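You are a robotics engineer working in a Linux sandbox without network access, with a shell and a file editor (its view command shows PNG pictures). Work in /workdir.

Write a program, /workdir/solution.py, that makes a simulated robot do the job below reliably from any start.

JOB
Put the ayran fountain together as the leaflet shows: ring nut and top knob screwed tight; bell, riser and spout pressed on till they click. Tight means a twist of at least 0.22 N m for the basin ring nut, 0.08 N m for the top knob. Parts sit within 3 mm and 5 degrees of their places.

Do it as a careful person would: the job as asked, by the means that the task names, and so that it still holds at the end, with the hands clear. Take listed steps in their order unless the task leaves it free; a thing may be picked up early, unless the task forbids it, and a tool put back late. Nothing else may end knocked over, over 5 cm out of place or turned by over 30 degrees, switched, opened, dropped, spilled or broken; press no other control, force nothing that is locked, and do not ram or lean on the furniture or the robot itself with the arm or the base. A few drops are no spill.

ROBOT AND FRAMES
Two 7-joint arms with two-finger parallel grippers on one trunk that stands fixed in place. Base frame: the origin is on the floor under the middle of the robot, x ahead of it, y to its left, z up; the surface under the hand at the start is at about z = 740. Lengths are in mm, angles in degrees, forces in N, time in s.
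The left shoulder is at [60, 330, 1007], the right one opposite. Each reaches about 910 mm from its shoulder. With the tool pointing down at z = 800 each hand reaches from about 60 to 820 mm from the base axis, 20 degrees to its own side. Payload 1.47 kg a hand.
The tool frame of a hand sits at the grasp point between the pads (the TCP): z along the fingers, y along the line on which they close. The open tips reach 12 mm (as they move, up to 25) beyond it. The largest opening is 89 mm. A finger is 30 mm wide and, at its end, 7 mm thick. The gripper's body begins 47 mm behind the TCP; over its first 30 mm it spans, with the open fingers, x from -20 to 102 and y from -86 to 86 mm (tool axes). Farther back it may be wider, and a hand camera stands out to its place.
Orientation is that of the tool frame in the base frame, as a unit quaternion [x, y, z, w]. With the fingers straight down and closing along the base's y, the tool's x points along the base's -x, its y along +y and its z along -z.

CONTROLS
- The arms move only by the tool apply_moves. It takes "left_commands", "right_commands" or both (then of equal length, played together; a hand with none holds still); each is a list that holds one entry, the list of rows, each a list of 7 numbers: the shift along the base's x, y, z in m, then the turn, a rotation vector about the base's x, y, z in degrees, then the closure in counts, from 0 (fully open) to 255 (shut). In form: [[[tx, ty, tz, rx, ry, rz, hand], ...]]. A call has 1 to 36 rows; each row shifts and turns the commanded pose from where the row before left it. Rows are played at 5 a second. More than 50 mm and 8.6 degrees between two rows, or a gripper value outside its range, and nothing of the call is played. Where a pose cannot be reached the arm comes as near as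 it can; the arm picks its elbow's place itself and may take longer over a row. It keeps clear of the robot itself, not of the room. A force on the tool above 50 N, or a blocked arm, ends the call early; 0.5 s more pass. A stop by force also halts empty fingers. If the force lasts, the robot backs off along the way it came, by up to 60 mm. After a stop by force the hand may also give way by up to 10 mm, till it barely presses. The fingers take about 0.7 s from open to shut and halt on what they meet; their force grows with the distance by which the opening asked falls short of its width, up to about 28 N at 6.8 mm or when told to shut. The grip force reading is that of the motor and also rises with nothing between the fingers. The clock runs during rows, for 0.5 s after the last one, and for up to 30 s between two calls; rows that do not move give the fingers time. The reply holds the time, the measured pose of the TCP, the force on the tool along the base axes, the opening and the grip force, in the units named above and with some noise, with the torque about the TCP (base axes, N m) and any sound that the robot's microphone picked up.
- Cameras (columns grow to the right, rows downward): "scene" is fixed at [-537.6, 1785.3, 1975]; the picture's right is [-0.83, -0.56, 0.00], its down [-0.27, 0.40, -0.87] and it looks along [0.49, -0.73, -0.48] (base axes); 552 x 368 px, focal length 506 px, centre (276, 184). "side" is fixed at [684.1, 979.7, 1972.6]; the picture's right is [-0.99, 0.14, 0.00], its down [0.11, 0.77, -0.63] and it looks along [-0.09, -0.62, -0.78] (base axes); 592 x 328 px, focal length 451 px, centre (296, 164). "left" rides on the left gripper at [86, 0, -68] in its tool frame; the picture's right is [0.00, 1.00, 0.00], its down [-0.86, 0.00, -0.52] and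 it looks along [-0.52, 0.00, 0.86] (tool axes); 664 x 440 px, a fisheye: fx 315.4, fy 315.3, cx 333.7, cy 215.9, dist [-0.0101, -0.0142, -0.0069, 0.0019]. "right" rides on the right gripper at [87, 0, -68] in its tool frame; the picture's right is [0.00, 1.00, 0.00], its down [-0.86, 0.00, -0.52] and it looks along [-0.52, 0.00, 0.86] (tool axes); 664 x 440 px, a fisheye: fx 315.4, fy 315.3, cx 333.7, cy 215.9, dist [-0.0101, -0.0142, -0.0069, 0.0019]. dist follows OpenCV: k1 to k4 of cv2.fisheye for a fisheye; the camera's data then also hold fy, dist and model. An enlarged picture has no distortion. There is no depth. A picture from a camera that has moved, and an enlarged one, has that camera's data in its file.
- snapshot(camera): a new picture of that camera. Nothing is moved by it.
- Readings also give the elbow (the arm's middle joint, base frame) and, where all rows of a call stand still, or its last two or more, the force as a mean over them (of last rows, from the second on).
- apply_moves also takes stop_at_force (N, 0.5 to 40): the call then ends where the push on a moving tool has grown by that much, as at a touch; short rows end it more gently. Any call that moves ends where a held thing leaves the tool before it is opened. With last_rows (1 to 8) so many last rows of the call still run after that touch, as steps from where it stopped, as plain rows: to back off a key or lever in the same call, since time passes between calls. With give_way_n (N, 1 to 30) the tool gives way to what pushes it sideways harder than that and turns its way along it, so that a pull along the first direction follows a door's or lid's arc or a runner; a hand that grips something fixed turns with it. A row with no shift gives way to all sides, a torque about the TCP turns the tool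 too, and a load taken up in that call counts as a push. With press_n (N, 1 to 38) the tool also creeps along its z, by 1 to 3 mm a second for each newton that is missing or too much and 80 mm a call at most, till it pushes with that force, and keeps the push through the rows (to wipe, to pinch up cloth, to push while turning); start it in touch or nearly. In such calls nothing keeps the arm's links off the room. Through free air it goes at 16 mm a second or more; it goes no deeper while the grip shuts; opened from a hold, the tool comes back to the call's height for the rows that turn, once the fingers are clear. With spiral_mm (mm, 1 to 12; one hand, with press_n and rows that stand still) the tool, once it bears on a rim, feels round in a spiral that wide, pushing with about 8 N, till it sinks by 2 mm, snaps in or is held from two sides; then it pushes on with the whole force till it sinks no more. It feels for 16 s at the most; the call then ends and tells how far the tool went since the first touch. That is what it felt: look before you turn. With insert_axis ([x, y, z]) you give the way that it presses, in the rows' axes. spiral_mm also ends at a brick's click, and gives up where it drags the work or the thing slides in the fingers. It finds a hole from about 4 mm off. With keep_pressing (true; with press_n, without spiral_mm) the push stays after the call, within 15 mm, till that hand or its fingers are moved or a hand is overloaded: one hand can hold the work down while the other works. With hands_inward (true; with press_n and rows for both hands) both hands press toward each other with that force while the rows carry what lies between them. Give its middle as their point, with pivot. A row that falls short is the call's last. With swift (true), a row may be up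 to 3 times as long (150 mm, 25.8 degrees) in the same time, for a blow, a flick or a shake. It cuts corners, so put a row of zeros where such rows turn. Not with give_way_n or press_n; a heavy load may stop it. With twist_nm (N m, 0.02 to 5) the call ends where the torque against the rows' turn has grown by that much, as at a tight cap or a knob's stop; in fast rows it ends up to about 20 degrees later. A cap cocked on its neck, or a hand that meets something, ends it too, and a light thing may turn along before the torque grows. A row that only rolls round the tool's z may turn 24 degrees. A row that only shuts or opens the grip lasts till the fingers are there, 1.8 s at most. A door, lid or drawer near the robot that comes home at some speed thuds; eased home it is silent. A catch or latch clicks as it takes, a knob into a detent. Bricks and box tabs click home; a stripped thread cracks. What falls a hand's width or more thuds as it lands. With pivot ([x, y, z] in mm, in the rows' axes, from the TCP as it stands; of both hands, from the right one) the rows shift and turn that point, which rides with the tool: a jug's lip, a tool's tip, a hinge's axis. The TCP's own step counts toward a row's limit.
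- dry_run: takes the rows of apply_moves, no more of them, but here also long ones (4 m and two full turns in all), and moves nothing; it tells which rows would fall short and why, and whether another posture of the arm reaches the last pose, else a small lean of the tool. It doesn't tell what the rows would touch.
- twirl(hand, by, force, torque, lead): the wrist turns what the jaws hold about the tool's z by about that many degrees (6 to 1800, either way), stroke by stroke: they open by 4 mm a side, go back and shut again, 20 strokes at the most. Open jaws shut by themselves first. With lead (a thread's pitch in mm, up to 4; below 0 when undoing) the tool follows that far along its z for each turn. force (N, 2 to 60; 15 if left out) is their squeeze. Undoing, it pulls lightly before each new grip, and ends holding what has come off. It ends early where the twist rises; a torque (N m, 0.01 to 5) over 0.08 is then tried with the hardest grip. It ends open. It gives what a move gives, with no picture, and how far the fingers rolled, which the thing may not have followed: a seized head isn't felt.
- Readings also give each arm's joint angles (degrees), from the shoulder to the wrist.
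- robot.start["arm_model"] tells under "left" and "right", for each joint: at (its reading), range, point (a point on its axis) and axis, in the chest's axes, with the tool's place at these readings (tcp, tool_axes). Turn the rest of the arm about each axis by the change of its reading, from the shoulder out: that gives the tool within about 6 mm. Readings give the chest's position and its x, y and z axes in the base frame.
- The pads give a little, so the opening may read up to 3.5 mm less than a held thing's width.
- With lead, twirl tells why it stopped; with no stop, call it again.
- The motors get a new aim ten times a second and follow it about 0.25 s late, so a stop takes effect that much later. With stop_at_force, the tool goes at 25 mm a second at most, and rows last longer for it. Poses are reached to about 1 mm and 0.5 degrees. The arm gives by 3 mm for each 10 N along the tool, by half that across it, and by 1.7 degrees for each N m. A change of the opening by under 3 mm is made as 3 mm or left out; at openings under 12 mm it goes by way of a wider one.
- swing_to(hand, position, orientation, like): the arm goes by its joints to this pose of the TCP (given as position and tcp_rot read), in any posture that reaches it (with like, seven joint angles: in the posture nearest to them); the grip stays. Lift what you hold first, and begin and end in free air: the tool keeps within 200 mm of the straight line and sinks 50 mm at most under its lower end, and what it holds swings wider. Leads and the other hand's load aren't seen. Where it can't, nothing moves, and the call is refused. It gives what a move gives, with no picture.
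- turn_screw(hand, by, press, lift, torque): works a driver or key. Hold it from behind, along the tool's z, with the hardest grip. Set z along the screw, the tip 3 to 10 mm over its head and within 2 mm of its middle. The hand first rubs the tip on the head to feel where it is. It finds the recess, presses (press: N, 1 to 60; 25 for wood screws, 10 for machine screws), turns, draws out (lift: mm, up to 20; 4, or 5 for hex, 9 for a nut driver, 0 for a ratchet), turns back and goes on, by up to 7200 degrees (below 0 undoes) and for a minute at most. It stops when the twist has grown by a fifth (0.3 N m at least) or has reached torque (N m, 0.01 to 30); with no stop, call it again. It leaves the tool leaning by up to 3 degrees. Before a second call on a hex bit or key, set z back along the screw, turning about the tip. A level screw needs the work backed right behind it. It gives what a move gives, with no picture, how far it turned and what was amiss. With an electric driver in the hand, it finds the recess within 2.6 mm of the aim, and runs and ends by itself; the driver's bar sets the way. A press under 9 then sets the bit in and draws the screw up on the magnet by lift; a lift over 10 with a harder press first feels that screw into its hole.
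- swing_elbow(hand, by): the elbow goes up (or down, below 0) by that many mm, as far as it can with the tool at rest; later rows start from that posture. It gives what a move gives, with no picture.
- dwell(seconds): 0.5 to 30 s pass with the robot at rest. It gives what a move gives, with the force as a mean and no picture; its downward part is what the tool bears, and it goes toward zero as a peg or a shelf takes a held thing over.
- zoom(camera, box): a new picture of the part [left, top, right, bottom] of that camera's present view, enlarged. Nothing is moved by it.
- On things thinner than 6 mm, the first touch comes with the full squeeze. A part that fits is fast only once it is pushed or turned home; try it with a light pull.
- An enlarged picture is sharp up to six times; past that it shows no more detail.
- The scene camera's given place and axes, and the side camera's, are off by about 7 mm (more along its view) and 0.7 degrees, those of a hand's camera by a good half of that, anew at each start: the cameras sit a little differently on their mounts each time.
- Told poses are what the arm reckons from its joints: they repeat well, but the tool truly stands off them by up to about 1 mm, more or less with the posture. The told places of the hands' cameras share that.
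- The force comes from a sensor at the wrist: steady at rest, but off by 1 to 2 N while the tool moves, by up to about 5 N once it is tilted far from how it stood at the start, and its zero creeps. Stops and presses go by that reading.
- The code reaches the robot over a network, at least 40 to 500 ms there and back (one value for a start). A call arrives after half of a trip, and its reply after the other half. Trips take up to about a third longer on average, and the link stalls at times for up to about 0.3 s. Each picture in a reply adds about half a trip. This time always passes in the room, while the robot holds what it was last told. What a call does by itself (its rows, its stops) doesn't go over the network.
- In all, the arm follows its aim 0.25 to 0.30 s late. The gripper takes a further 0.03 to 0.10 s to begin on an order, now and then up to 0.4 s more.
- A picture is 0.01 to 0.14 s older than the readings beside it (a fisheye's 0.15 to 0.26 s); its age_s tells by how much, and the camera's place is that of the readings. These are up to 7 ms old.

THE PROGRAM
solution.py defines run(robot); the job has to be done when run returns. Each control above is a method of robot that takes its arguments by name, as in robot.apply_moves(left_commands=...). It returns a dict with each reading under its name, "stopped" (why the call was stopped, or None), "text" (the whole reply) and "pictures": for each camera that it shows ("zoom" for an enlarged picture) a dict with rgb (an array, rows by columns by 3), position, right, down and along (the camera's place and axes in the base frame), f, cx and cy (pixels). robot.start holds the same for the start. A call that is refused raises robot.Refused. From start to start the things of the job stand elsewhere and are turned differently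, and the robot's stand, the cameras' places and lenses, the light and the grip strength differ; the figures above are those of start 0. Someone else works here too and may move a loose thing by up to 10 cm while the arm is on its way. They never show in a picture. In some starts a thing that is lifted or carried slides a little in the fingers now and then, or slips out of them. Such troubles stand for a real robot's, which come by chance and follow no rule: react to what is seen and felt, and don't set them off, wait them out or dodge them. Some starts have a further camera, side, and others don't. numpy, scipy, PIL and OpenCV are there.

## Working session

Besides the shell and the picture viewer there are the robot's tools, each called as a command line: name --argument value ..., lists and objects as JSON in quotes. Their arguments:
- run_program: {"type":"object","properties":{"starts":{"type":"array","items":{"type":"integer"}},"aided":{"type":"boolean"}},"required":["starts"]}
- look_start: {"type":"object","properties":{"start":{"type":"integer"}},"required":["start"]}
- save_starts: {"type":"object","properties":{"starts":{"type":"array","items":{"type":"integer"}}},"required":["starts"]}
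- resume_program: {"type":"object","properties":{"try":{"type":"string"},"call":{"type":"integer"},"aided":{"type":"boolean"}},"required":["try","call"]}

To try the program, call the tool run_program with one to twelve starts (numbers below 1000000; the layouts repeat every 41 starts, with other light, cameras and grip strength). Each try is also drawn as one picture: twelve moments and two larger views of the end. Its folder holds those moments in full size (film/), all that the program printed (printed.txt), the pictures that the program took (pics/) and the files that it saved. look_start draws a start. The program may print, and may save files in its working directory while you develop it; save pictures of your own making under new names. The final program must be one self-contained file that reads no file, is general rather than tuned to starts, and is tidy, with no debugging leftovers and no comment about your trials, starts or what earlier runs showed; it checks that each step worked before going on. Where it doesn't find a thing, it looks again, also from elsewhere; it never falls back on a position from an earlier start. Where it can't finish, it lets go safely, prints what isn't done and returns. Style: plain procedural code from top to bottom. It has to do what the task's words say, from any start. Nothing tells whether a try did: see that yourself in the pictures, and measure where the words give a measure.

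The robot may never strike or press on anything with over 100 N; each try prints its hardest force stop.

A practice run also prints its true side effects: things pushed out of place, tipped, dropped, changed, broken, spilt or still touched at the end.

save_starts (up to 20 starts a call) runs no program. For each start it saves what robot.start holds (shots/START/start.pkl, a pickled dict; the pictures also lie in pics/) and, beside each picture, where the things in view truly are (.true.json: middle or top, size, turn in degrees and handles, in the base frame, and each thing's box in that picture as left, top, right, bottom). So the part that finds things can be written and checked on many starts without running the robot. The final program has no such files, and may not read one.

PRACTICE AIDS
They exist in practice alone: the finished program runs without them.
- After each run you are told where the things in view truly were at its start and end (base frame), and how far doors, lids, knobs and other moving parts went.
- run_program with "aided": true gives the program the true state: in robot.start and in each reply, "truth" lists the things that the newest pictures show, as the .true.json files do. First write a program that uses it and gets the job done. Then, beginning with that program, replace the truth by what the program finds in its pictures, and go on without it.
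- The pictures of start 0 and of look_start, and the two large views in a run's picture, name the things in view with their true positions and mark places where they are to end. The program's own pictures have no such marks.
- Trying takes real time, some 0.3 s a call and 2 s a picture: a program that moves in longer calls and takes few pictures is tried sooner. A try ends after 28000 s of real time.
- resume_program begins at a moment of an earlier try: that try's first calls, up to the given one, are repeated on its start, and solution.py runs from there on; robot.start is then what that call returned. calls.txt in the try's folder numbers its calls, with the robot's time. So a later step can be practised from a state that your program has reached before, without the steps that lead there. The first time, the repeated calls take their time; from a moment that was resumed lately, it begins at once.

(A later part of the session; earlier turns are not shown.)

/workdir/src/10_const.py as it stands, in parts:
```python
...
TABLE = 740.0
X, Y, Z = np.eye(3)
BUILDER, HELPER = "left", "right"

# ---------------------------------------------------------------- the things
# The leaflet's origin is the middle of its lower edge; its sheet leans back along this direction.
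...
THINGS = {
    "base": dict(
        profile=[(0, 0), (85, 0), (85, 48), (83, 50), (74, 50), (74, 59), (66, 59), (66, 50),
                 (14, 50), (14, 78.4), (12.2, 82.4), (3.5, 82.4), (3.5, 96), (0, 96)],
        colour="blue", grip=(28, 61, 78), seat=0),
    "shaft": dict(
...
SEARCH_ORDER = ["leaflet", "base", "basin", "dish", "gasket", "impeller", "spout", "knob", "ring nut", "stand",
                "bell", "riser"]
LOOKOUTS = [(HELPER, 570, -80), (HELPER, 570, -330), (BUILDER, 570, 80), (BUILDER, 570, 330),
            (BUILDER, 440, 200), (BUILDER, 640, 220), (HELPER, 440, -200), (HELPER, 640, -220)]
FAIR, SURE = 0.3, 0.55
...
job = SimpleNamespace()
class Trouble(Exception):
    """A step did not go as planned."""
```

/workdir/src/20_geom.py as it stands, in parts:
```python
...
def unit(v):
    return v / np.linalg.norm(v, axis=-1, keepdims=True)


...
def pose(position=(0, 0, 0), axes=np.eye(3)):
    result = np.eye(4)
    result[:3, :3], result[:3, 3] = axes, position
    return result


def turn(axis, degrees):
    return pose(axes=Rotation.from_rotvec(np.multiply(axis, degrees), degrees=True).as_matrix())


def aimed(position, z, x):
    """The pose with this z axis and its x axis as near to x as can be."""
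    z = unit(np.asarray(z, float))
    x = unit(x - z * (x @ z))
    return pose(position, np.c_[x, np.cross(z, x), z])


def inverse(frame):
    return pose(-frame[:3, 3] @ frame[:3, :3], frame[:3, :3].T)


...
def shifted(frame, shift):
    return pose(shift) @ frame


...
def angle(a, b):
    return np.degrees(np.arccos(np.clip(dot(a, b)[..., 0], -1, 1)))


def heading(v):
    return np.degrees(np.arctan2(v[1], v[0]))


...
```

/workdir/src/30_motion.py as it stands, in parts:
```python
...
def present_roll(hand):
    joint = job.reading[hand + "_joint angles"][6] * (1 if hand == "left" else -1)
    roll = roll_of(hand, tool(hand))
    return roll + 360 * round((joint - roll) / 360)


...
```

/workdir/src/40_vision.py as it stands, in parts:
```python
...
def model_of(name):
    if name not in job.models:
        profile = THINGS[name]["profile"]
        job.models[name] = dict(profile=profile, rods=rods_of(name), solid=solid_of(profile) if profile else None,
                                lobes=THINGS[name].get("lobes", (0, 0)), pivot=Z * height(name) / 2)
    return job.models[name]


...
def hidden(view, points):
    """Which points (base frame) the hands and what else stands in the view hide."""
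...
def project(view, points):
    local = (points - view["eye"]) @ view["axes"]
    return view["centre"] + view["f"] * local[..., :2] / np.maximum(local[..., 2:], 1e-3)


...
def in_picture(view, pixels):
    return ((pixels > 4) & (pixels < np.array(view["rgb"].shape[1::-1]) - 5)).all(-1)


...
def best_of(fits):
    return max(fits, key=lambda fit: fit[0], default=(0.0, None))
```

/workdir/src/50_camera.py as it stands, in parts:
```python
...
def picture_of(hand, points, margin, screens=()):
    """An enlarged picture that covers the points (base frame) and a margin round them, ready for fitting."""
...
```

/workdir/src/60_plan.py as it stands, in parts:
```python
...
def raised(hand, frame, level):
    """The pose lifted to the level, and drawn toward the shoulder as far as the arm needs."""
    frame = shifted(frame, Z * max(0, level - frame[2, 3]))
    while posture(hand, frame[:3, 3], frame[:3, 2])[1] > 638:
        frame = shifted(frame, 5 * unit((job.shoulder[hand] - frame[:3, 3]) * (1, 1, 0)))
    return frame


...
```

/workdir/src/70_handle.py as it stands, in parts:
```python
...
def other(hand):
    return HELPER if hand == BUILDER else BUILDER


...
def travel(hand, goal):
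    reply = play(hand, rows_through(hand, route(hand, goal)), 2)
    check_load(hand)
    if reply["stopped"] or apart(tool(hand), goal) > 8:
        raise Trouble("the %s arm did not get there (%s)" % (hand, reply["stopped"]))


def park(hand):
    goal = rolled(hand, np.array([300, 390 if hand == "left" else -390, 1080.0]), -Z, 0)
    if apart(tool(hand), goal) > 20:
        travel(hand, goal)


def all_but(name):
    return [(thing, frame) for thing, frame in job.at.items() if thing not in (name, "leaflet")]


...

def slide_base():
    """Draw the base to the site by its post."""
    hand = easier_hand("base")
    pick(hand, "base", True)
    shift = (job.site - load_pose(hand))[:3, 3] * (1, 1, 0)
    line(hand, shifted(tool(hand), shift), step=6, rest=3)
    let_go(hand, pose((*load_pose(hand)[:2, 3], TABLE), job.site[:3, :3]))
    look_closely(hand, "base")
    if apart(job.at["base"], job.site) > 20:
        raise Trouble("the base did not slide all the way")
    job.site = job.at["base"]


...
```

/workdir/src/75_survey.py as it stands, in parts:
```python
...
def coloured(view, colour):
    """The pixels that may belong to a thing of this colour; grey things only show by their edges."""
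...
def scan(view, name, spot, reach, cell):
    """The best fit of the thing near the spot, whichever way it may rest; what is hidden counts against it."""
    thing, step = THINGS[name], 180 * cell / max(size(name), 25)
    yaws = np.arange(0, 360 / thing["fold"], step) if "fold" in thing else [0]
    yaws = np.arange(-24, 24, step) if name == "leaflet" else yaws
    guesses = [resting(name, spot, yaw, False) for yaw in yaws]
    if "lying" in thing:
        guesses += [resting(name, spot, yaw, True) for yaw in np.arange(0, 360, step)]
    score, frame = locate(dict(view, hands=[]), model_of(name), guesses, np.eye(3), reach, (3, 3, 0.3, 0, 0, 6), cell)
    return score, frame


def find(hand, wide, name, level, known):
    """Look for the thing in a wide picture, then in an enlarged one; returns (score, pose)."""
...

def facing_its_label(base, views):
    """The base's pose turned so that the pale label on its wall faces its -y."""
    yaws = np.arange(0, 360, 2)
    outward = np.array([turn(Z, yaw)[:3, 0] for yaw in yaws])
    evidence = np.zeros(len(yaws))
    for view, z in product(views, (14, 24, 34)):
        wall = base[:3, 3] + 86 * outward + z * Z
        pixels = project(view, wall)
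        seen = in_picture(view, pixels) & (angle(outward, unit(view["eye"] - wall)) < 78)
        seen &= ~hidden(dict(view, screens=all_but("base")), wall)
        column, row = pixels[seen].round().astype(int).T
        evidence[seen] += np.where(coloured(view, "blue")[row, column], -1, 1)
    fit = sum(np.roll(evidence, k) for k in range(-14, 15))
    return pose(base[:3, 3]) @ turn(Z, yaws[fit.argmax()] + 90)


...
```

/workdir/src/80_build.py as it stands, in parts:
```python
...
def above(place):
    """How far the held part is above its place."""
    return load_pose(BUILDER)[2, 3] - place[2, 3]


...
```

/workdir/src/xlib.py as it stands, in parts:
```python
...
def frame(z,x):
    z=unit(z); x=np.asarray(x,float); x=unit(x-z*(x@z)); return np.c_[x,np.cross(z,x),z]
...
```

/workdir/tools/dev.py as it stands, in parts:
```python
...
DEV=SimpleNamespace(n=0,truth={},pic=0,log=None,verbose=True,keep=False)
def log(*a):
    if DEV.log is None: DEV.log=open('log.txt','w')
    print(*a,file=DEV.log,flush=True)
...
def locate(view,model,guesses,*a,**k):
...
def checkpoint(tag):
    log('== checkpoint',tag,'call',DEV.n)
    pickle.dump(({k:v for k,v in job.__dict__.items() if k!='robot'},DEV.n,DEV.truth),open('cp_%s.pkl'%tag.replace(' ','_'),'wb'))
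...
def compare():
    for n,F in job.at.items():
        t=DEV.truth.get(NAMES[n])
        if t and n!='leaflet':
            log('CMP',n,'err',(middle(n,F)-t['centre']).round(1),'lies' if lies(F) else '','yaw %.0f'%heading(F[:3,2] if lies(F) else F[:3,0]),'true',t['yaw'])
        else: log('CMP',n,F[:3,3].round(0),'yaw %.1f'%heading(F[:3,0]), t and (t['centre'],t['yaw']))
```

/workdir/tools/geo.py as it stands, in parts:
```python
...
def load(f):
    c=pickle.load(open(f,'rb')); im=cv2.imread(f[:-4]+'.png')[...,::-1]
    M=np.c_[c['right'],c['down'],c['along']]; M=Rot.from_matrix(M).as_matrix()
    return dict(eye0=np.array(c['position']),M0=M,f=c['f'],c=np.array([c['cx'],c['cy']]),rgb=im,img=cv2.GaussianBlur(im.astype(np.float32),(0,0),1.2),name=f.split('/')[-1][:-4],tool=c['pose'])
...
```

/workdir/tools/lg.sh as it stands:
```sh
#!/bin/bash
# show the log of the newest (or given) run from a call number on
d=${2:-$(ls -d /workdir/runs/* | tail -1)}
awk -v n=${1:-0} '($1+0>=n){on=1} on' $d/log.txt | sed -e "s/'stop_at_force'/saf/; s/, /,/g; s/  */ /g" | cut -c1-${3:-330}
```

```bash
cd /workdir; for d in runs/023_*; do echo $d; grep -E "FIT scan" $d/log.txt | awk '{print $4,$5,$6}' | sed "s/at//; s/[][']//g" | tr '\n' ';'; echo; grep -E "CMP|cpu" $d/log.txt | cut -c5- | tr '\n' ';' | tr -s ' '; echo; done
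```

```text
runs/023_start29
leaflet 0.87 ;base 0.83 ;basin 0.00 ;dish 0.36 ;gasket 0.95 ;impeller 0.00 ;spout 0.80 ;knob 0.38 ;ring nut 0.20;stand 0.89 ;bell 0.86 ;riser 0.62 ;basin 0.17 ;dish 0.75 ;ring nut 0.00;basin 0.76 ;impeller 0.82 ;knob 0.66 ;ring nut 0.07;ring nut 0.81;
11.965293394;leaflet [921. 2. 740.] yaw -0.1 None;basin err [ 2.7 -2. -0. ] yaw 0 true -87.0;dish err [-0.7 1.1 -0.4] yaw 0 true -14.0;gasket err [0.2 1. 0.3] yaw 0 true 114.0;impeller err [ 2.8 -0.9 -0. ] yaw 56 true -124.0;spout err [-0.2 1.6 -0.1] lies yaw 162 true -108.0;knob err [ 2.4 -1. 0.2] lies yaw 127 true 127.0;ring nut err [ 1.8 0.1 -0.4] yaw 0 true -111.0;stand err [ 0.1 0.7 -0.6] yaw 77 true -103.0;bell err [-0.3 1. 0.6] yaw 0 true 147.0;riser err [-0.8 0.3 -0.1] lies yaw -127 true 163.0;base err [0.8 0.4 0. ] yaw -96 true -89.0;
runs/023_start30
leaflet 0.65 ;base 0.86 ;basin 0.00 ;dish 0.00 ;gasket 0.95 ;impeller 0.79 ;spout 0.73 ;knob 0.65 ;ring nut 0.83;stand 0.91 ;bell 0.15 ;riser 0.85 ;basin 0.24 ;dish 0.77 ;bell 0.80 ;basin 0.77 ;
10.204077929;leaflet [ 863. -227. 740.] yaw 1.0 None;basin err [-2.1 -2.2 -0.5] yaw 0 true -161.0;dish err [-0.2 0.1 -0.7] yaw -0 true -16.0;gasket err [ 0.6 1.1 -0.1] yaw -0 true 3.0;impeller err [ 0.9 0.8 -0.1] yaw 44 true 43.0;spout err [ 1.8 2.8 -0.2] lies yaw 57 true 146.0;knob err [2.5 2.1 0.3] lies yaw 113 true 112.0;ring nut err [-1. 0.7 -0. ] yaw 0 true 132.0;stand err [ 1.1 0.8 -0.5] yaw 90 true -90.0;bell err [0. 2.5 0.4] yaw -0 true 164.0;riser err [ 2.9 1.8 -0.2] lies yaw -43 true -125.0;base err [0.1 1.1 0. ] yaw 22 true 57.0;
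runs/023_start33
leaflet 0.73 ;base 0.88 ;basin 0.17 ;dish 0.68 ;gasket 0.00 ;impeller 0.82 ;spout 0.81 ;knob 0.72 ;ring nut 0.53;stand 0.89 ;bell 0.88 ;riser 0.34 ;ring nut 0.01;riser 0.83 ;basin 0.64 ;gasket 0.97 ;ring nut 0.81;
12.311040165;leaflet [ 887. -105. 740.] yaw -1.9 None;basin err [-1.7 -1.4 -0.2] yaw 0 true 99.0;dish err [ 1.6 0.5 -0.3] yaw -0 true -138.0;gasket err [-1.3 -0.4 0. ] yaw -0 true 142.0;impeller err [ 1.6 1. -0. ] yaw 81 true 171.0;spout err [1.5 0.2 0.1] lies yaw -82 true 8.0;knob err [1.4 0.2 0.2] lies yaw 117 true 117.0;ring nut err [-0.8 -0.5 0.1] yaw -0 true -122.0;stand err [ 1.8 0.1 -0.5] yaw -0 true -90.0;bell err [1. 0.1 0.3] yaw -0 true -176.0;riser err [1.5 0.2 0. ] lies yaw -70 true -131.0;base err [1.1 0.9 0. ] yaw 172 true 179.0;
runs/023_start37
leaflet 0.80 ;base 0.80 ;basin 0.11 ;dish 0.59 ;gasket 0.92 ;spout 0.79 ;knob 0.32 ;ring nut 0.00;stand 0.89 ;bell 0.82 ;riser 0.23 ;ring nut 0.00;riser 0.19 ;basin 0.53 ;impeller 0.78 ;knob 0.73 ;ring nut 0.76;riser 0.72 ;basin 0.91 ;
15.131619355;leaflet [898. -4. 740.] yaw 2.0 None;basin err [ 2.2 -1.4 0.4] yaw -0 true -124.0;dish err [-0.3 2.3 -0.9] yaw -0 true 140.0;gasket err [-0.7 1.9 0.2] yaw 0 true 7.0;impeller err [ 2.5 -0.7 -0.1] yaw 80 true -9.0;spout err [ 0.1 2.1 -0. ] lies yaw 92 true -178.0;knob err [ 1.7 -0.7 0.3] lies yaw -67 true -66.0;ring nut err [ 2. -1.3 -0.1] yaw 0 true 145.0;stand err [-0.6 2. -0.5] yaw 0 true -90.0;bell err [-0.3 1.7 0.1] yaw -0 true -132.0;riser err [ 2. -1.3 0.1] lies yaw -114 true -175.0;base err [-0.9 1.9 0. ] yaw -0 true -9.0;
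```

```bash
cd /workdir; python3 - <<'E'
def sub(p,a,b):
    s=open(p).read(); assert a in s,(p,a); open(p,'w').write(s.replace(a,b))
p='src/75_survey.py'
s=open(p).read()
i=s.index("def facing_its_label")
s=s[:i]+'''def move_camera(hand, position, outward):
    """Bring the hand's camera here, looking down and by this slope toward the hand's own side."""
    park(other(hand))
    camera = aimed(position, (0, outward * SIDE[hand], -1), -SIDE[hand] * X)
    travel(hand, raised(hand, camera @ inverse(job.camera[hand]), 0))


def move_fountain(position):
    shift = np.r_[position[:2] - job.at["base"][:2, 3], 0]
    for name in job.built:
        job.at[name] = shifted(job.at[name], shift)


def survey():
    """Find the fountain and all that lies about, from more places if something is missing."""
    anchor = "basin" if "basin" in job.built else "base"
    found = {name: (0.0, None) for name in SEARCH_ORDER if name == anchor or name not in job.built}
    for count, (hand, x, y) in enumerate(LOOKOUTS):
        if min(score for score, _ in found.values()) > (SURE if count < 4 else FAIR):
            break
        move_camera(hand, (x, y, 1160), 0.27)
        corners = [(x + dx, y + SIDE[hand] * dy, TABLE) for dx, dy in ((-350, 0), (380, 0), (0, -270), (0, 330))]
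        wide = picture_of(hand, corners, 0)
        for name in found:
            known = {thing: frame for thing, (score, frame) in found.items() if score > SURE}
            if name not in known:
                level = TABLE + THINGS[name]["seat"] if name == anchor else TABLE
                found[name] = best_of([found[name], find(hand, wide, name, level, known)])
    if found[anchor][0] <= FAIR:
        raise Trouble("the %s is nowhere to be seen" % anchor)
    fountain = {name: job.at.get(name, pose(TABLE * Z)) for name in job.built}
    job.at = {name: frame for name, (score, frame) in found.items() if score > FAIR} | fountain
    move_fountain(found[anchor][1][:3, 3])
    if job.zone is None:
        places = np.array([frame[:2, 3] for frame in job.at.values()])
        job.zone = np.array([places.min(0) - 40, places.max(0) + 40])


def look_for_label():
    """Look at the base from both sides and note its turn: the pale label on its wall faces its -y."""
    centre, yaws = job.at["base"][:3, 3], np.arange(0, 360, 2)
    outward = np.array([turn(Z, yaw)[:3, 0] for yaw in yaws])
    evidence = np.zeros(len(yaws))
    for hand in (HELPER, BUILDER):
        move_camera(hand, centre + (0, 280 * SIDE[hand], 330), -0.6)
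        view = picture_of(hand, [centre], 160, all_but("base"))
        blue = coloured(view, "blue")
        for wall in (centre + 86 * outward + z * Z for z in (14, 24, 34)):
            pixels = project(view, wall)
            seen = in_picture(view, pixels) & (angle(outward, unit(view["eye"] - wall)) < 82) & ~hidden(view, wall)
            column, row = pixels[seen].round().astype(int).T
            evidence[seen] += np.where(blue[row, column], -1, 1)
    fit = sum(np.roll(evidence, k) * (1 - abs(k) / 30) for k in range(-30, 31))
    job.at["base"] = pose(centre) @ turn(Z, yaws[fit.argmax()] + 90)


'''
s=s.replace('''    score, frame = locate(dict(view, hands=[]), model_of(name), guesses, np.eye(3), reach, (3, 3, 0.3, 0, 0, 6), cell)
    return score, frame
''','''    return locate(dict(view, hands=[]), model_of(name), guesses, np.eye(3), reach, (3, 3, 0.3, 0, 0, 6), cell)
''')
open(p,'w').write(s)
sub('src/10_const.py','''BUILDER, HELPER = "left", "right"
''','''BUILDER, HELPER = "left", "right"
SIDE = {"left": 1, "right": -1}
''')
sub('src/30_motion.py','''(1 if hand == "left" else -1)''','SIDE[hand]')
sub('src/70_handle.py','''390 if hand == "left" else -390''','390 * SIDE[hand]')
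sub('src/80_build.py','''        slide_base()
''','''        slide_base()
    if "basin" not in job.built:
        look_for_label()
''')
E
cat >> tools/dev.py <<'E'
def _wrap(fname):
    f=globals()[fname]
    def g(*a,**k):
        log('>>',fname,*[x for x in a if isinstance(x,(str,bool))],'call',DEV.n)
        if fname in('mount','survey','lay_out'): checkpoint(fname+'_'+''.join(x for x in a if isinstance(x,str))+'_%d'%DEV.n)
        try: r=f(*a,**k)
        except Exception as e:
            if not getattr(e,'seen',0): e.seen=1; log('!!',fname,type(e).__name__,e)
            raise
        if fname=='survey': compare()
        if fname=='lay_out': log('SITE',job.site[:3,3].round(0),'yaw %.0f'%heading(job.at['base'][:3,0]))
        if fname=='look_at_shaft': log('SHAFT yaw %.1f'%heading(job.at['base'][:3,0]))
        if fname=='lower': log('ABOVE %.1f'%above(a[1]))
        return r
    globals()[fname]=g
for _n in 'survey lay_out mount relocate slide_base hand_over set_down pick free_hands look_at_shaft look_for_label lower set_on check_seat'.split(): _wrap(_n)
DEV.keep=True
E
cat > tools/ev.sh <<'E'
#!/bin/bash
# events of a run
d=${1:-$(ls -d /workdir/runs/* | tail -1)}
grep -E "^(>> (mount|relocate|slide|survey)|!!|SITE|SHAFT|ABOVE)" $d/log.txt | sed 's/ call / @/; s/>> //' | tr '\n' ';' | tr -s ' '; echo; cat $d/printed.txt | tail -${2:-8}
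E
chmod +x tools/ev.sh; tools/b.sh + </dev/null
```

```text
(no output)
```

run_program --starts '[17,0]' --aided false

```text
start 17: the program crashed; ended at 497 s after 199 calls; force stops 0; side effects: af bell is still touched; picture: runs/024_start17/film.png
truly, at the start (base frame, mm): fountain base middle [586.0, 87.0, 788.0], turned 4.0 degrees; basin gasket middle [370.0, 210.0, 744.0], turned 40.0 degrees; copper basin middle [705.0, 463.0, 770.0], turned 84.0 degrees; pump impeller middle [672.0, 218.0, 749.0], turned 66.0 degrees; foam dish middle [726.0, -220.0, 756.0], turned -28.0 degrees; basin ring nut middle [376.0, 350.0, 748.0], turned 160.0 degrees; pump bell middle [553.0, -66.0, 770.0], turned -89.0 degrees; riser tube middle [559.0, -167.0, 753.0], turned -62.0 degrees; twin spout middle [447.0, -119.0, 754.0], turned -63.0 degrees; top knob middle [428.0, 121.0, 751.0], turned -144.0 degrees; tube stand middle [655.0, -75.0, 751.0], turned -90.0 degrees
truly, at the end (base frame, mm): fountain base middle [586.0, 87.0, 788.0], turned 4.0 degrees; basin gasket middle [586.0, 88.0, 794.0], turned 45.0 degrees; copper basin middle [585.0, 87.0, 829.0], turned 45.0 degrees; pump impeller middle [586.0, 88.0, 831.0], turned 88.0 degrees; foam dish middle [352.0, 22.0, 756.0], turned 2.0 degrees; basin ring nut middle [586.0, 87.0, 810.0], turned 128.0 degrees; pump bell middle [428.0, -120.0, 861.0], turned -67.0 degrees; riser tube middle [559.0, -167.0, 753.0], turned -62.0 degrees; twin spout middle [447.0, -119.0, 754.0], turned -63.0 degrees; top knob middle [410.0, 120.0, 752.0], turned -174.0 degrees; tube stand middle [655.0, -75.0, 751.0], turned -90.0 degrees
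Trouble: the left arm did not get there (None)
Trouble: the left arm did not get there (None)
Trouble: the left arm did not get there (None)
Trouble: the left arm did not get there (None)
Trouble: the left arm did not get there (None)
Trouble: the left arm did not get there (None)
Trouble: the left arm did not get there (None)
Trouble: the left arm did not get there (None)
Trouble: the left arm did not get there (None)
Trouble: the left arm did not get there (None)
Traceback (most recent call last):
  File "solution.py", line 1329, in run
    free_hands()
    ~~~~~~~~~~^^
  File "solution.py", line 1404, in g
    try: r=f(*a,**k)
           ~^^^^^^^^
  File "solution.py", line 1310, in free_hands
    set_down(hand)
    ~~~~~~~~^^^^^^
  File "solution.py", line 1404, in g
    try: r=f(*a,**k)
           ~^^^^^^^^
  File "solution.py", line 950, in set_down
    travel(hand, shifted(spot, 40 * Z) @ inverse(load.hold))
    ~~~~~~^^^^^^^^^^^^^^^^^^^^^^^^^^^^^^^^^^^^^^^^^^^^^^^^^^
  File "solution.py", line 840, in travel
    raise Trouble("the %s arm did not get there (%s)" % (hand, reply["stopped"]))
<run_path>.Trouble: the left arm did not get there (None)

start 0: the program crashed; ended at 918 s after 349 calls; force stops 0; side effects: af finial is still touched; picture: runs/024_start0/film.png
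truly, at the start (base frame, mm): fountain base middle [687.0, 117.0, 788.0], turned 91.0 degrees; basin gasket middle [430.0, -79.0, 744.0], turned -171.0 degrees; copper basin middle [588.0, 370.0, 770.0], turned -16.0 degrees; pump impeller middle [331.0, 254.0, 749.0], turned -152.0 degrees; foam dish middle [613.0, -281.0, 756.0], turned 1.0 degrees; basin ring nut middle [446.0, 58.0, 748.0], turned 100.0 degrees; pump bell middle [564.0, -170.0, 770.0], turned -60.0 degrees; riser tube middle [579.0, -55.0, 753.0], turned 21.0 degrees; twin spout middle [830.0, -232.0, 754.0], turned 92.0 degrees; top knob middle [538.0, -386.0, 751.0], turned 99.0 degrees; tube stand middle [655.0, -125.0, 751.0], turned -90.0 degrees
truly, at the end (base frame, mm): fountain base middle [654.0, 129.0, 788.0], turned 86.0 degrees; basin gasket middle [655.0, 128.0, 794.0], turned -104.0 degrees; copper basin middle [654.0, 128.0, 829.0], turned -52.0 degrees; pump impeller middle [655.0, 128.0, 831.0], turned 175.0 degrees; foam dish middle [655.0, 128.0, 900.0], turned 84.0 degrees; basin ring nut middle [654.0, 129.0, 810.0], turned 99.0 degrees; pump bell middle [654.0, 129.0, 833.0], turned -82.0 degrees; riser tube middle [654.0, 129.0, 894.0], turned -101.0 degrees; twin spout middle [654.0, 129.0, 944.0], turned 97.0 degrees; top knob middle [520.0, -91.0, 856.0], turned -93.0 degrees; tube stand middle [655.0, -125.0, 751.0], turned -90.0 degrees
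Traceback (most recent call last):
  File "solution.py", line 1325, in run
    mount(name)
    ~~~~~^^^^^^
  File "solution.py", line 1404, in g
    try: r=f(*a,**k)
           ~^^^^^^^^
  File "solution.py", line 1284, in mount
    fetch(name)
    ~~~~~^^^^^^
  File "solution.py", line 1057, in fetch
    set_down(BUILDER)
    ~~~~~~~~^^^^^^^^^
  File "solution.py", line 1404, in g
    try: r=f(*a,**k)
           ~^^^^^^^^
  File "solution.py", line 949, in set_down
    load, spot = job.held[hand], free_spot(hand)
                                 ~~~~~~~~~^^^^^^
  File "solution.py", line 756, in free_spot
    is_handy(name, frames[k]) if next_hand == taker(rest)
    ~~~~~~~~^^^^^^^^^^^^^^^^^
  File "solution.py", line 734, in is_handy
    return free and best_grip(taker(frame), name, frame, others, False)[1] is not None
                    ~~~~~~~~~^^^^^^^^^^^^^^^^^^^^^^^^^^^^^^^^^^^^^^^^^^
  File "solution.py", line 695, in best_grip
    strains = np.maximum(strain(hand, grips), strain(hand, shifted(grips, 60 * Z)))
                         ~~~~~~^^^^^^^^^^^^^
  File "solution.py", line 252, in strain
    _, stretch, forearm, _ = posture(hand, frames[..., :3, 3], frames[..., :3, 2])
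                                           ~~~~~~^^^^^^^^^^^^
IndexError: too many indices for array: array is 1-dimensional, but 2 were indexed
```

```bash
cd /workdir; for d in runs/024_*; do echo $d; tools/ev.sh $d; done
```

```text
runs/024_start0
survey @6;relocate impeller @27;relocate bell @44;relocate dish @60;relocate spout @76;slide_base @91;SITE [654. 129. 740.] yaw -82;mount gasket @113;ABOVE 0.2;mount basin @134;ABOVE 16.2;ABOVE -0.9;mount ring nut @161;ABOVE 5.8;mount impeller @183;SHAFT yaw -96.5;ABOVE -0.6;mount bell @203;ABOVE 1.4;mount riser @223;ABOVE 12.1;ABOVE 0.5;mount dish @266;ABOVE 0.0;mount spout @289;ABOVE 0.8;mount knob @326;!! set_down IndexError too many indices for array: array is 1-dimensional, but 2 were indexed;
                    ~~~~~~~~~^^^^^^^^^^^^^^^^^^^^^^^^^^^^^^^^^^^^^^^^^^
  File "solution.py", line 695, in best_grip
    strains = np.maximum(strain(hand, grips), strain(hand, shifted(grips, 60 * Z)))
                         ~~~~~~^^^^^^^^^^^^^
  File "solution.py", line 252, in strain
    _, stretch, forearm, _ = posture(hand, frames[..., :3, 3], frames[..., :3, 2])
                                           ~~~~~~^^^^^^^^^^^^
IndexError: too many indices for array: array is 1-dimensional, but 2 were indexed
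runs/024_start17
survey @6;relocate impeller @33;relocate dish @48;relocate knob @64;SITE [587. 89. 740.] yaw 6;mount gasket @86;ABOVE 0.1;mount basin @109;ABOVE -1.9;mount ring nut @132;ABOVE 6.1;mount impeller @158;SHAFT yaw -2.6;ABOVE -0.3;mount bell @179;!! set_on Trouble the left arm did not get there (None);!! set_down Trouble the left arm did not get there (None);!! set_down Trouble the left arm did not get there (None);!! set_down Trouble the left arm did not get there (None);!! set_down Trouble the left arm did not get there (None);!! set_down Trouble the left arm did not get there (None);!! set_down Trouble the left arm did not get there (None);!! set_down Trouble the left arm did not get there (None);!! set_down Trouble the left arm did not get there (None);!! set_down Trouble the left arm did not get there (None);!! set_down Trouble the left arm did not get there (None);
    try: r=f(*a,**k)
           ~^^^^^^^^
  File "solution.py", line 950, in set_down
    travel(hand, shifted(spot, 40 * Z) @ inverse(load.hold))
    ~~~~~~^^^^^^^^^^^^^^^^^^^^^^^^^^^^^^^^^^^^^^^^^^^^^^^^^^
  File "solution.py", line 840, in travel
    raise Trouble("the %s arm did not get there (%s)" % (hand, reply["stopped"]))
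<run_path>.Trouble: the left arm did not get there (None)
```

```bash
cd /workdir; tools/lg.sh 179 runs/024_start17 260 | head -40; tail -5 runs/024_start17/calls.txt
```

```text
179 FIT check_seat ['impeller'] 0.86 at [586.4 87.1 821.6] moved [ 0.3 0.1 -9.9] [ 0.1 -0.4 -0.2]
>> mount bell call 179
== checkpoint mount_bell_179 call 179
>> pick left bell False call 179
180 t470 apply l 1 [586.9,88.4,922.2] F [0.2,0.2,-0.1] T [-0.02,0.05,-0.01] w 46.1 g 0.0 | 
181 t475 apply l 23 [554.7,-64.0,871.9] F [0.0,0.2,0.0] T [-0.03,0.03,0.0] w 46.1 g 0.0 | 
182 FIT look_closely ['bell'] 0.75 at [553.8 -66. 740.3] moved [-0.5 -1.5 0.1] [-0. -0. 0.]
183 t476 apply l 1 [554.6,-64.1,872.0] F [0.1,0.1,-0.1] T [-0.02,0.04,0.0] w 46.1 g 0.0 | 
184 t477 apply l 4 [553.3,-66.0,840.0] F [0.2,0.2,0.2] T [-0.02,0.05,0.0] w 46.1 g 0.0 | 
185 t479 apply l {saf: 6} 7 [554.6,-66.1,812.4] F [0.0,0.1,-0.1] T [0.0,0.03,-0.01] w 46.1 g 0.0 | 
186 t481 apply l 1 [554.8,-66.1,812.6] F [0.0,0.2,0.0] T [-0.03,0.03,-0.01] w 26.0 g 27.4 | 
187 t482 apply l 3 [554.8,-66.0,812.6] F [-0.1,0.2,-0.1] T [-0.03,0.02,-0.01] w 26.0 g 27.5 | 
188 t484 apply l 6 [554.3,-66.2,857.8] F [0.0,0.3,-0.6] T [-0.04,0.03,-0.01] w 26.0 g 27.6 | 
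>> set_on bell call 188
189 t485 apply l 21 [554.9,-64.9,901.8] F [0.0,0.2,-0.4] T [-0.03,0.02,0.0] w 26.0 g 27.7 | 
!! set_on Trouble the left arm did not get there (None)
>> free_hands call 189
>> set_down left call 189
190 t487 apply l 17 [473.5,-102.5,902.0] F [0.1,0.2,-0.4] T [-0.02,0.04,-0.01] w 26.0 g 27.9 | 
!! set_down Trouble the left arm did not get there (None)
>> free_hands call 190
>> set_down left call 190
191 t489 apply l 13 [465.2,-106.1,902.1] F [0.0,0.2,-0.3] T [-0.01,0.03,-0.01] w 26.0 g 27.5 | 
!! set_down Trouble the left arm did not get there (None)
>> free_hands call 191
>> set_down left call 191
192 t490 apply l 12 [459.1,-108.4,901.6] F [0.2,0.1,-0.5] T [-0.02,0.05,-0.02] w 26.0 g 27.0 | 
!! set_down Trouble the left arm did not get there (None)
>> free_hands call 192
>> set_down left call 192
193 t491 apply l 12 [455.3,-109.9,902.5] F [0.0,0.1,-0.5] T [0.0,0.03,-0.01] w 26.0 g 27.3 | 
!! set_down Trouble the left arm did not get there (None)
>> free_hands call 193
>> set_down left call 193
194 t492 apply l 11 [450.2,-111.5,902.1] F [0.0,0.3,-0.5] T [-0.03,0.02,0.0] w 26.0 g 28.0 | 
!! set_down Trouble the left arm did not get there (None)
>> free_hands call 194
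>> set_down left call 194
195 t492 apply l 11 [446.3,-113.8,903.0] F [-0.1,0.2,-0.2] T [-0.03,0.01,-0.01] w 26.0 g 27.3 | 
!! set_down Trouble the left arm did not get there (None)
195 492.5 s apply_moves
196 493.7 s apply_moves
197 494.7 s apply_moves
198 495.6 s apply_moves
199 496.6 s apply_moves
```

```bash
cd /workdir; grep -E "FIT|^>> mount" runs/024_start0/log.txt | grep -v "FIT scan" | sed 's/  */ /g; s/\[ /[/g' | cut -c1-150; ls -l --time-style=full-iso runs/024_start0/cp_* | awk '{print $7,$9}' | sort | cut -c1-8,19-
```

```text
1 FIT calibrate [] 0.93 at [429.3 164.8 1057.6] moved [-2.2 -2.6 -1.7] [-0.1 -0. -0. ]
2 FIT calibrate [] 0.86 at [426.7 -184.7 1062.4] moved [2.5 0.5 -6.8] [0.4 -0. -0.2]
31 FIT look_closely ['impeller'] 0.81 at [331.7 254. 739.5] moved [-0.3 0.2 -0.5] [0. -0. 0.3]
40 FIT look_in_hand ['impeller'] 0.70 at [391.7 222.3 779.3] moved [0. -0.2 0.1] [0. 0.4 0.2]
40 FIT look_in_hand ['impeller'] 0.70 at [391.7 222.3 779.2] moved [-0. -0.2 0.1] [-0. 0.4 0.1]
48 FIT look_closely ['bell'] 0.76 at [564.7 -170. 739.8] moved [-0.6 -0.5 -0.1] [0. -0. 0.]
56 FIT look_in_hand ['bell'] 0.68 at [371.9 -177.4 779.4] moved [0.1 -0.2 0.2] [0.1 0.2 0. ]
56 FIT look_in_hand ['bell'] 0.67 at [371.9 -177.4 779.4] moved [0. -0.2 0.2] [0.1 0.2 0. ]
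64 FIT look_closely ['dish'] 0.84 at [613.3 -281.2 740.3] moved [-1.2 -1.2 0.8] [0. -0. 0.]
72 FIT look_in_hand ['dish'] 0.69 at [311.4 82.9 780.3] moved [0. -0.2 -0.9] [0.1 0.2 -0. ]
72 FIT look_in_hand ['dish'] 0.69 at [311.4 83. 780.3] moved [0.1 -0.2 -0.9] [0.1 0.2 -0. ]
79 FIT look_closely ['spout'] 0.78 at [812.7 -233.3 754.3] moved [-0.6 -2.6 0.4] [0. -0. 0.]
87 FIT look_in_hand ['spout'] 0.80 at [663.2 -334.2 794.2] moved [0.1 -0.2 -0.4] [-0.2 0. -0.2]
87 FIT look_in_hand ['spout'] 0.80 at [663.2 -334.2 794.2] moved [0.1 -0.2 -0.4] [-0.3 0. -0.2]
95 FIT look_closely ['base'] 0.81 at [686.9 116.9 739.3] moved [-0.9 -1.2 -0.7] [-0. -0. 0.]
104 FIT look_closely ['base'] 0.83 at [654.1 129.1 739.8] moved [4.1 -0.5 -0.2] [0. -0. 0.]
>> mount gasket call 113
117 FIT look_closely ['gasket'] 0.94 at [430.1 -78.5 739.4] moved [-0.5 -0.5 -0.3] [-0. -0. 0.]
125 FIT look_in_hand ['gasket'] 0.87 at [631.3 138. 861.1] moved [0.4 -0. -0.8] [-0.1 0.7 -0.1]
125 FIT look_in_hand ['gasket'] 0.87 at [631.3 137.9 861.2] moved [0.5 -0. -0.9] [-0.1 0.8 -0.1]
126 FIT look_at_host ['base'] 0.81 at [654.4 128.8 739.9] moved [0.3 -0.3 -0.1] [0. -0. 0.]
134 FIT check_seat ['gasket'] 0.92 at [654.3 128.5 789.7] moved [-0. -0.4 -18.3] [0.1 -0.2 0. ]
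>> mount basin call 134
137 FIT look_closely ['basin'] 0.82 at [587.9 370.1 739.6] moved [-0.5 1. 0.4] [0. -0. -0.]
145 FIT look_in_hand ['basin'] 0.26 at [576. 246.6 861.3] moved [-1.2 1. -0.4] [-0.2 -0.1 0. ]
145 FIT look_in_hand ['basin'] 0.50 at [578.3 249.4 855.9] moved [-2.3 -0.2 5.9] [0.1 -0.2 0.1]
146 FIT look_at_host ['base'] 0.75 at [654.3 128.1 740.1] moved [-0.1 -0.8 0.1] [0. -0. 0.]
154 FIT look_in_hand ['basin'] 0.59 at [575.9 245.7 860.4] moved [-0.8 1.1 -0.8] [0.2 0.1 -0. ]
154 FIT look_in_hand ['basin'] 0.46 at [574.7 243.4 862.7] moved [0.4 2.4 -3.7] [-1.8 0. 0. ]
155 FIT look_at_host ['base'] 0.77 at [654.3 128.6 739.9] moved [0.1 0.5 -0.1] [0. -0. 0.]
161 FIT check_seat ['basin'] 0.73 at [654.1 127.9 799.1] moved [-0.3 -0.7 -13.9] [0.2 -0. -0. ]
>> mount ring nut call 161
164 FIT look_closely ['ring nut'] 0.75 at [445.3 58.5 739.7] moved [-0.6 -0.9 -0.4] [-0. -0. -0.]
172 FIT look_in_hand ['ring nut'] 0.69 at [631.4 137.8 860. ] moved [0. -0.1 0.4] [0.1 0.3 -0. ]
172 FIT look_in_hand ['ring nut'] 0.70 at [631.2 137.9 859.9] moved [-0.2 -0.1 0.6] [0.1 0.3 -0. ]
173 FIT look_at_host ['base'] 0.77 at [654.1 128.7 739.7] moved [-0.2 0.1 -0.3] [0. -0. -0.]
183 FIT check_seat ['ring nut'] 0.85 at [654. 129.3 801.3] moved [-0.1 0.6 -13.2] [-0. -0.2 0. ]
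>> mount impeller call 183
185 FIT look_at_shaft ['shaft'] 0.86 at [654.7 128.5 740. ] moved [0.6 -0.1 0. ] [-0. -0. -14.5]
188 FIT look_closely ['impeller'] 0.79 at [392. 223.2 739.7] moved [0.1 1.1 -0.3] [-0. -0. 0.]
196 FIT look_in_hand ['impeller'] 0.72 at [638.9 148.9 874.2] moved [-0. -0. -0.] [0.1 0.3 -0.1]
196 FIT look_in_hand ['impeller'] 0.72 at [638.9 148.9 874.1] moved [-0.1 -0. 0. ] [0.1 0.3 -0.1]
197 FIT look_at_host ['base'] 0.72 at [654.4 129. 739.3] moved [0.2 0.3 -0.7] [-0. -0. 0.]
203 FIT check_seat ['impeller'] 0.79 at [654.4 128.7 821.5] moved [-0. -0.3 -10. ] [-0.2 -0.1 -0.3]
>> mount bell call 203
206 FIT look_closely ['bell'] 0.76 at [371.5 -178.5 739.9] moved [-0.4 -0.6 -0. ] [0. -0. 0.]
214 FIT look_in_hand ['bell'] 0.80 at [630.4 138.2 877.9] moved [-0. -0.1 0.1] [0. 0.1 0. ]
214 FIT look_in_hand ['bell'] 0.80 at [630.4 138.2 877.9] moved [-0. -0.1 0.1] [0. 0.1 0. ]
215 FIT look_at_host ['impeller'] 0.77 at [654.4 128.8 821.9] moved [0. -0.2 -0.6] [-0. -0. 1.2]
223 FIT check_seat ['bell'] 0.82 at [654.5 128.6 802.5] moved [0.1 -0.2 -21. ] [-0. -0.3 -0. ]
>> mount riser call 223
227 FIT look_closely ['riser'] 0.56 at [573.2 -100.8 758.3] moved [-0.7 -1.8 0. ] [0. -0. -0.1]
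235 FIT look_in_hand ['riser'] 0.85 at [460.1 56. 883.3] moved [-0.3 -0.2 0.4] [0. 0.6 0. ]
235 FIT look_in_hand ['riser'] 0.86 at [460.2 56. 883.4] moved [-0.3 -0.2 0.4] [-0. 0.6 -0. ]
238 FIT hand_over ['riser'] 0.88 at [459.7 56.9 883.9] moved [-0.5 1. 0.5] [-0. -0.1 0.1]
250 FIT look_in_hand ['riser'] 0.77 at [630.8 137.5 902.4] moved [-0.3 0.2 0.3] [-0.2 0.2 -0. ]
250 FIT look_in_hand ['riser'] 0.79 at [630.7 137.6 902.2] moved [-0.4 0.2 0.5] [-0.1 0.3 0. ]
251 FIT look_at_host ['bell'] 0.83 at [654.4 128.6 802.5] moved [0. -0.2 -0. ] [-0. -0. 0.]
258 FIT look_in_hand ['riser'] 0.77 at [630.8 137.9 901.6] moved [-0. -0. 0.2] [0. 0.1 -0. ]
258 FIT look_in_hand ['riser'] 0.79 at [630.8 137.9 901.5] moved [-0.1 -0. 0.2] [0. 0.1 -0. ]
259 FIT look_at_host ['bell'] 0.82 at [654.1 128.7 802.9] moved [-0.3 0.1 0.4] [-0. -0. 0.]
266 FIT check_seat ['riser'] 0.86 at [654.3 129. 848. ] moved [0.1 0.3 -10. ] [0.1 -0.1 -0. ]
>> mount dish call 266
269 FIT look_closely ['dish'] 0.83 at [311.1 83. 740.2] moved [-0.8 0.9 0.7] [-0. 0. 0.]
277 FIT look_in_hand ['dish'] 0.80 at [607.8 147. 979.2] moved [0.1 -0. -0.9] [0.1 0.1 -0. ]
277 FIT look_in_hand ['dish'] 0.80 at [607.8 147. 979.3] moved [0.1 -0. -0.9] [0. 0.1 -0. ]
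278 FIT look_at_host ['riser'] 0.77 at [654.5 128.5 848.5] moved [0.3 -0.2 0.5] [0. -0. 0.]
289 FIT check_seat ['dish'] 0.77 at [654.6 128.6 884. ] moved [0.1 0. -30. ] [0. -0.1 -0. ]
>> mount spout call 289
293 FIT look_closely ['spout'] 0.52 at [666.3 -335.7 753.4] moved [2.7 -2. -0.5] [0. 0. 4.3]
301 FIT look_in_hand ['spout'] 0.49 at [459.9 74.2 893.4] moved [-0.2 -0.2 0.6] [0. 0.2 -0.3]
301 FIT look_in_hand ['spout'] 0.47 at [460. 74.2 893.3] moved [-0.3 -0.1 0.7] [-1.3 0.1 -0.4]
304 FIT hand_over ['spout'] 0.63 at [459.4 74.7 894.5] moved [-0.5 0.5 1.1] [-0.1 -0.3 0.1]
314 FIT look_in_hand ['spout'] 0.43 at [656.6 153.5 978. ] moved [-0.1 -0. 0.1] [0. -0.1 0.1]
314 FIT look_in_hand ['spout'] 0.44 at [656.6 153.5 978. ] moved [-0.1 -0. 0.1] [-0. -0. 0.2]
315 FIT look_at_host ['riser'] 0.79 at [654.7 129. 847.7] moved [0.3 0.4 -0.3] [-0. 0. 0.]
326 FIT check_seat ['spout'] 0.53 at [654.5 129. 926.1] moved [-0.3 -0. -8.9] [-0.3 0. 0. ]
>> mount knob call 326
330 FIT look_closely ['knob'] 0.83 at [540. -400.1 750.3] moved [-1.4 -2.3 -0.9] [0. 0. 0.2]
338 FIT look_in_hand ['knob'] 0.80 at [520.7 -100.8 845.6] moved [-0.1 -0.3 0.7] [-0. 0.5 -1.4]
338 FIT look_in_hand ['knob'] 0.80 at [520.7 -100.6 845.6] moved [-0.2 -0.3 0.8] [0. 0.4 -1.3]
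341 FIT hand_over ['knob'] 0.81 at [519.9 -100.6 846.3] moved [-0.8 0.1 0.7] [0.1 -0. 0. ]
14:05:29 runs/024_start0/cp_survey__6.pkl
14:06:46 runs/024_start0/cp_lay_out__27.pkl
14:12:03 runs/024_start0/cp_mount_gasket_113.pkl
14:13:14 runs/024_start0/cp_mount_basin_134.pkl
14:14:56 runs/024_start0/cp_mount_ring_nut_161.pkl
14:19:22 runs/024_start0/cp_mount_impeller_183.pkl
14:20:21 runs/024_start0/cp_mount_bell_203.pkl
14:21:13 runs/024_start0/cp_mount_riser_223.pkl
14:23:06 runs/024_start0/cp_mount_dish_266.pkl
14:24:09 runs/024_start0/cp_mount_spout_289.pkl
14:26:49 runs/024_start0/cp_mount_knob_326.pkl
```

```bash
cd /workdir; python3 - <<'E'
import pickle
d,n,_=pickle.load(open('runs/024_start17/cp_mount_bell_179.pkl','rb'))
print(d['reading']['text']); print(d['reading'].keys())
E
sed -n 185,199p runs/024_start17/calls.txt; ls runs/024_start17/film
```

```text
time: 467.9
left_position: [587.0, 88.4, 922.4]
left_tcp_rot: [0.994, 0.112, -0.001, 0.007]
left_wrist_force: [0.3, 0.3, 0.0]
left_mean force: [0.03, 0.26, 0.07]
left_ft_torque: [-0.04, 0.07, -0.01]
left_gripper_width: 37.2
left_finger_force: 0.0
left_joint angles: [155.9, -40.4, -115.2, 92.4, -37.5, 71.5, 60.5]
left_elbow: [267.9, 371.0, 1215.0]
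right_position: [300.6, -390.0, 1080.3]
right_tcp_rot: [0.993, -0.122, 0.002, 0.0]
right_wrist_force: [-0.8, 0.5, -0.1]
right_mean force: [-0.76, 0.63, -0.11]
right_ft_torque: [-0.08, -0.12, -0.02]
right_gripper_width: 42.8
right_finger_force: 0.1
right_joint angles: [-74.5, -60.1, 31.5, 133.2, 27.6, 101.2, -37.7]
right_elbow: [25.1, -98.9, 1191.9]
left joints allow a turn about the tool's z of: [250.0, -120.0]
chest position: [0.1, 0.1, 1007.0]
chest axes: [[1.0, 0.0, 0.0], [0.0, 1.0, 0.0], [0.0, 0.0, 1.0]]
dict_keys(['stopped', 'text', 'time', 'left_position', 'left_tcp_rot', 'left_wrist_force', 'left_mean force', 'left_ft_torque', 'left_gripper_width', 'left_finger_force', 'left_joint angles', 'left_elbow', 'right_position', 'right_tcp_rot', 'right_wrist_force', 'right_mean force', 'right_ft_torque', 'right_gripper_width', 'right_finger_force', 'right_joint angles', 'right_elbow', "left joints allow a turn about the tool's z of", 'chest position', 'chest axes', 'pictures'])
185 479.3 s apply_moves
186 481.0 s apply_moves
187 482.2 s apply_moves
188 484.0 s apply_moves
189 485.4 s apply_moves
190 487.4 s apply_moves
191 488.6 s apply_moves
192 489.6 s apply_moves
193 490.6 s apply_moves
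194 491.5 s apply_moves
195 492.5 s apply_moves
196 493.7 s apply_moves
197 494.7 s apply_moves
198 495.6 s apply_moves
199 496.6 s apply_moves
00_0s.png
01_22s.png
02_47s.png
03_66s.png
04_90s.png
05_110s.png
06_145s.png
07_173s.png
08_218s.png
09_256s.png
10_427s.png
11_497s.png
```

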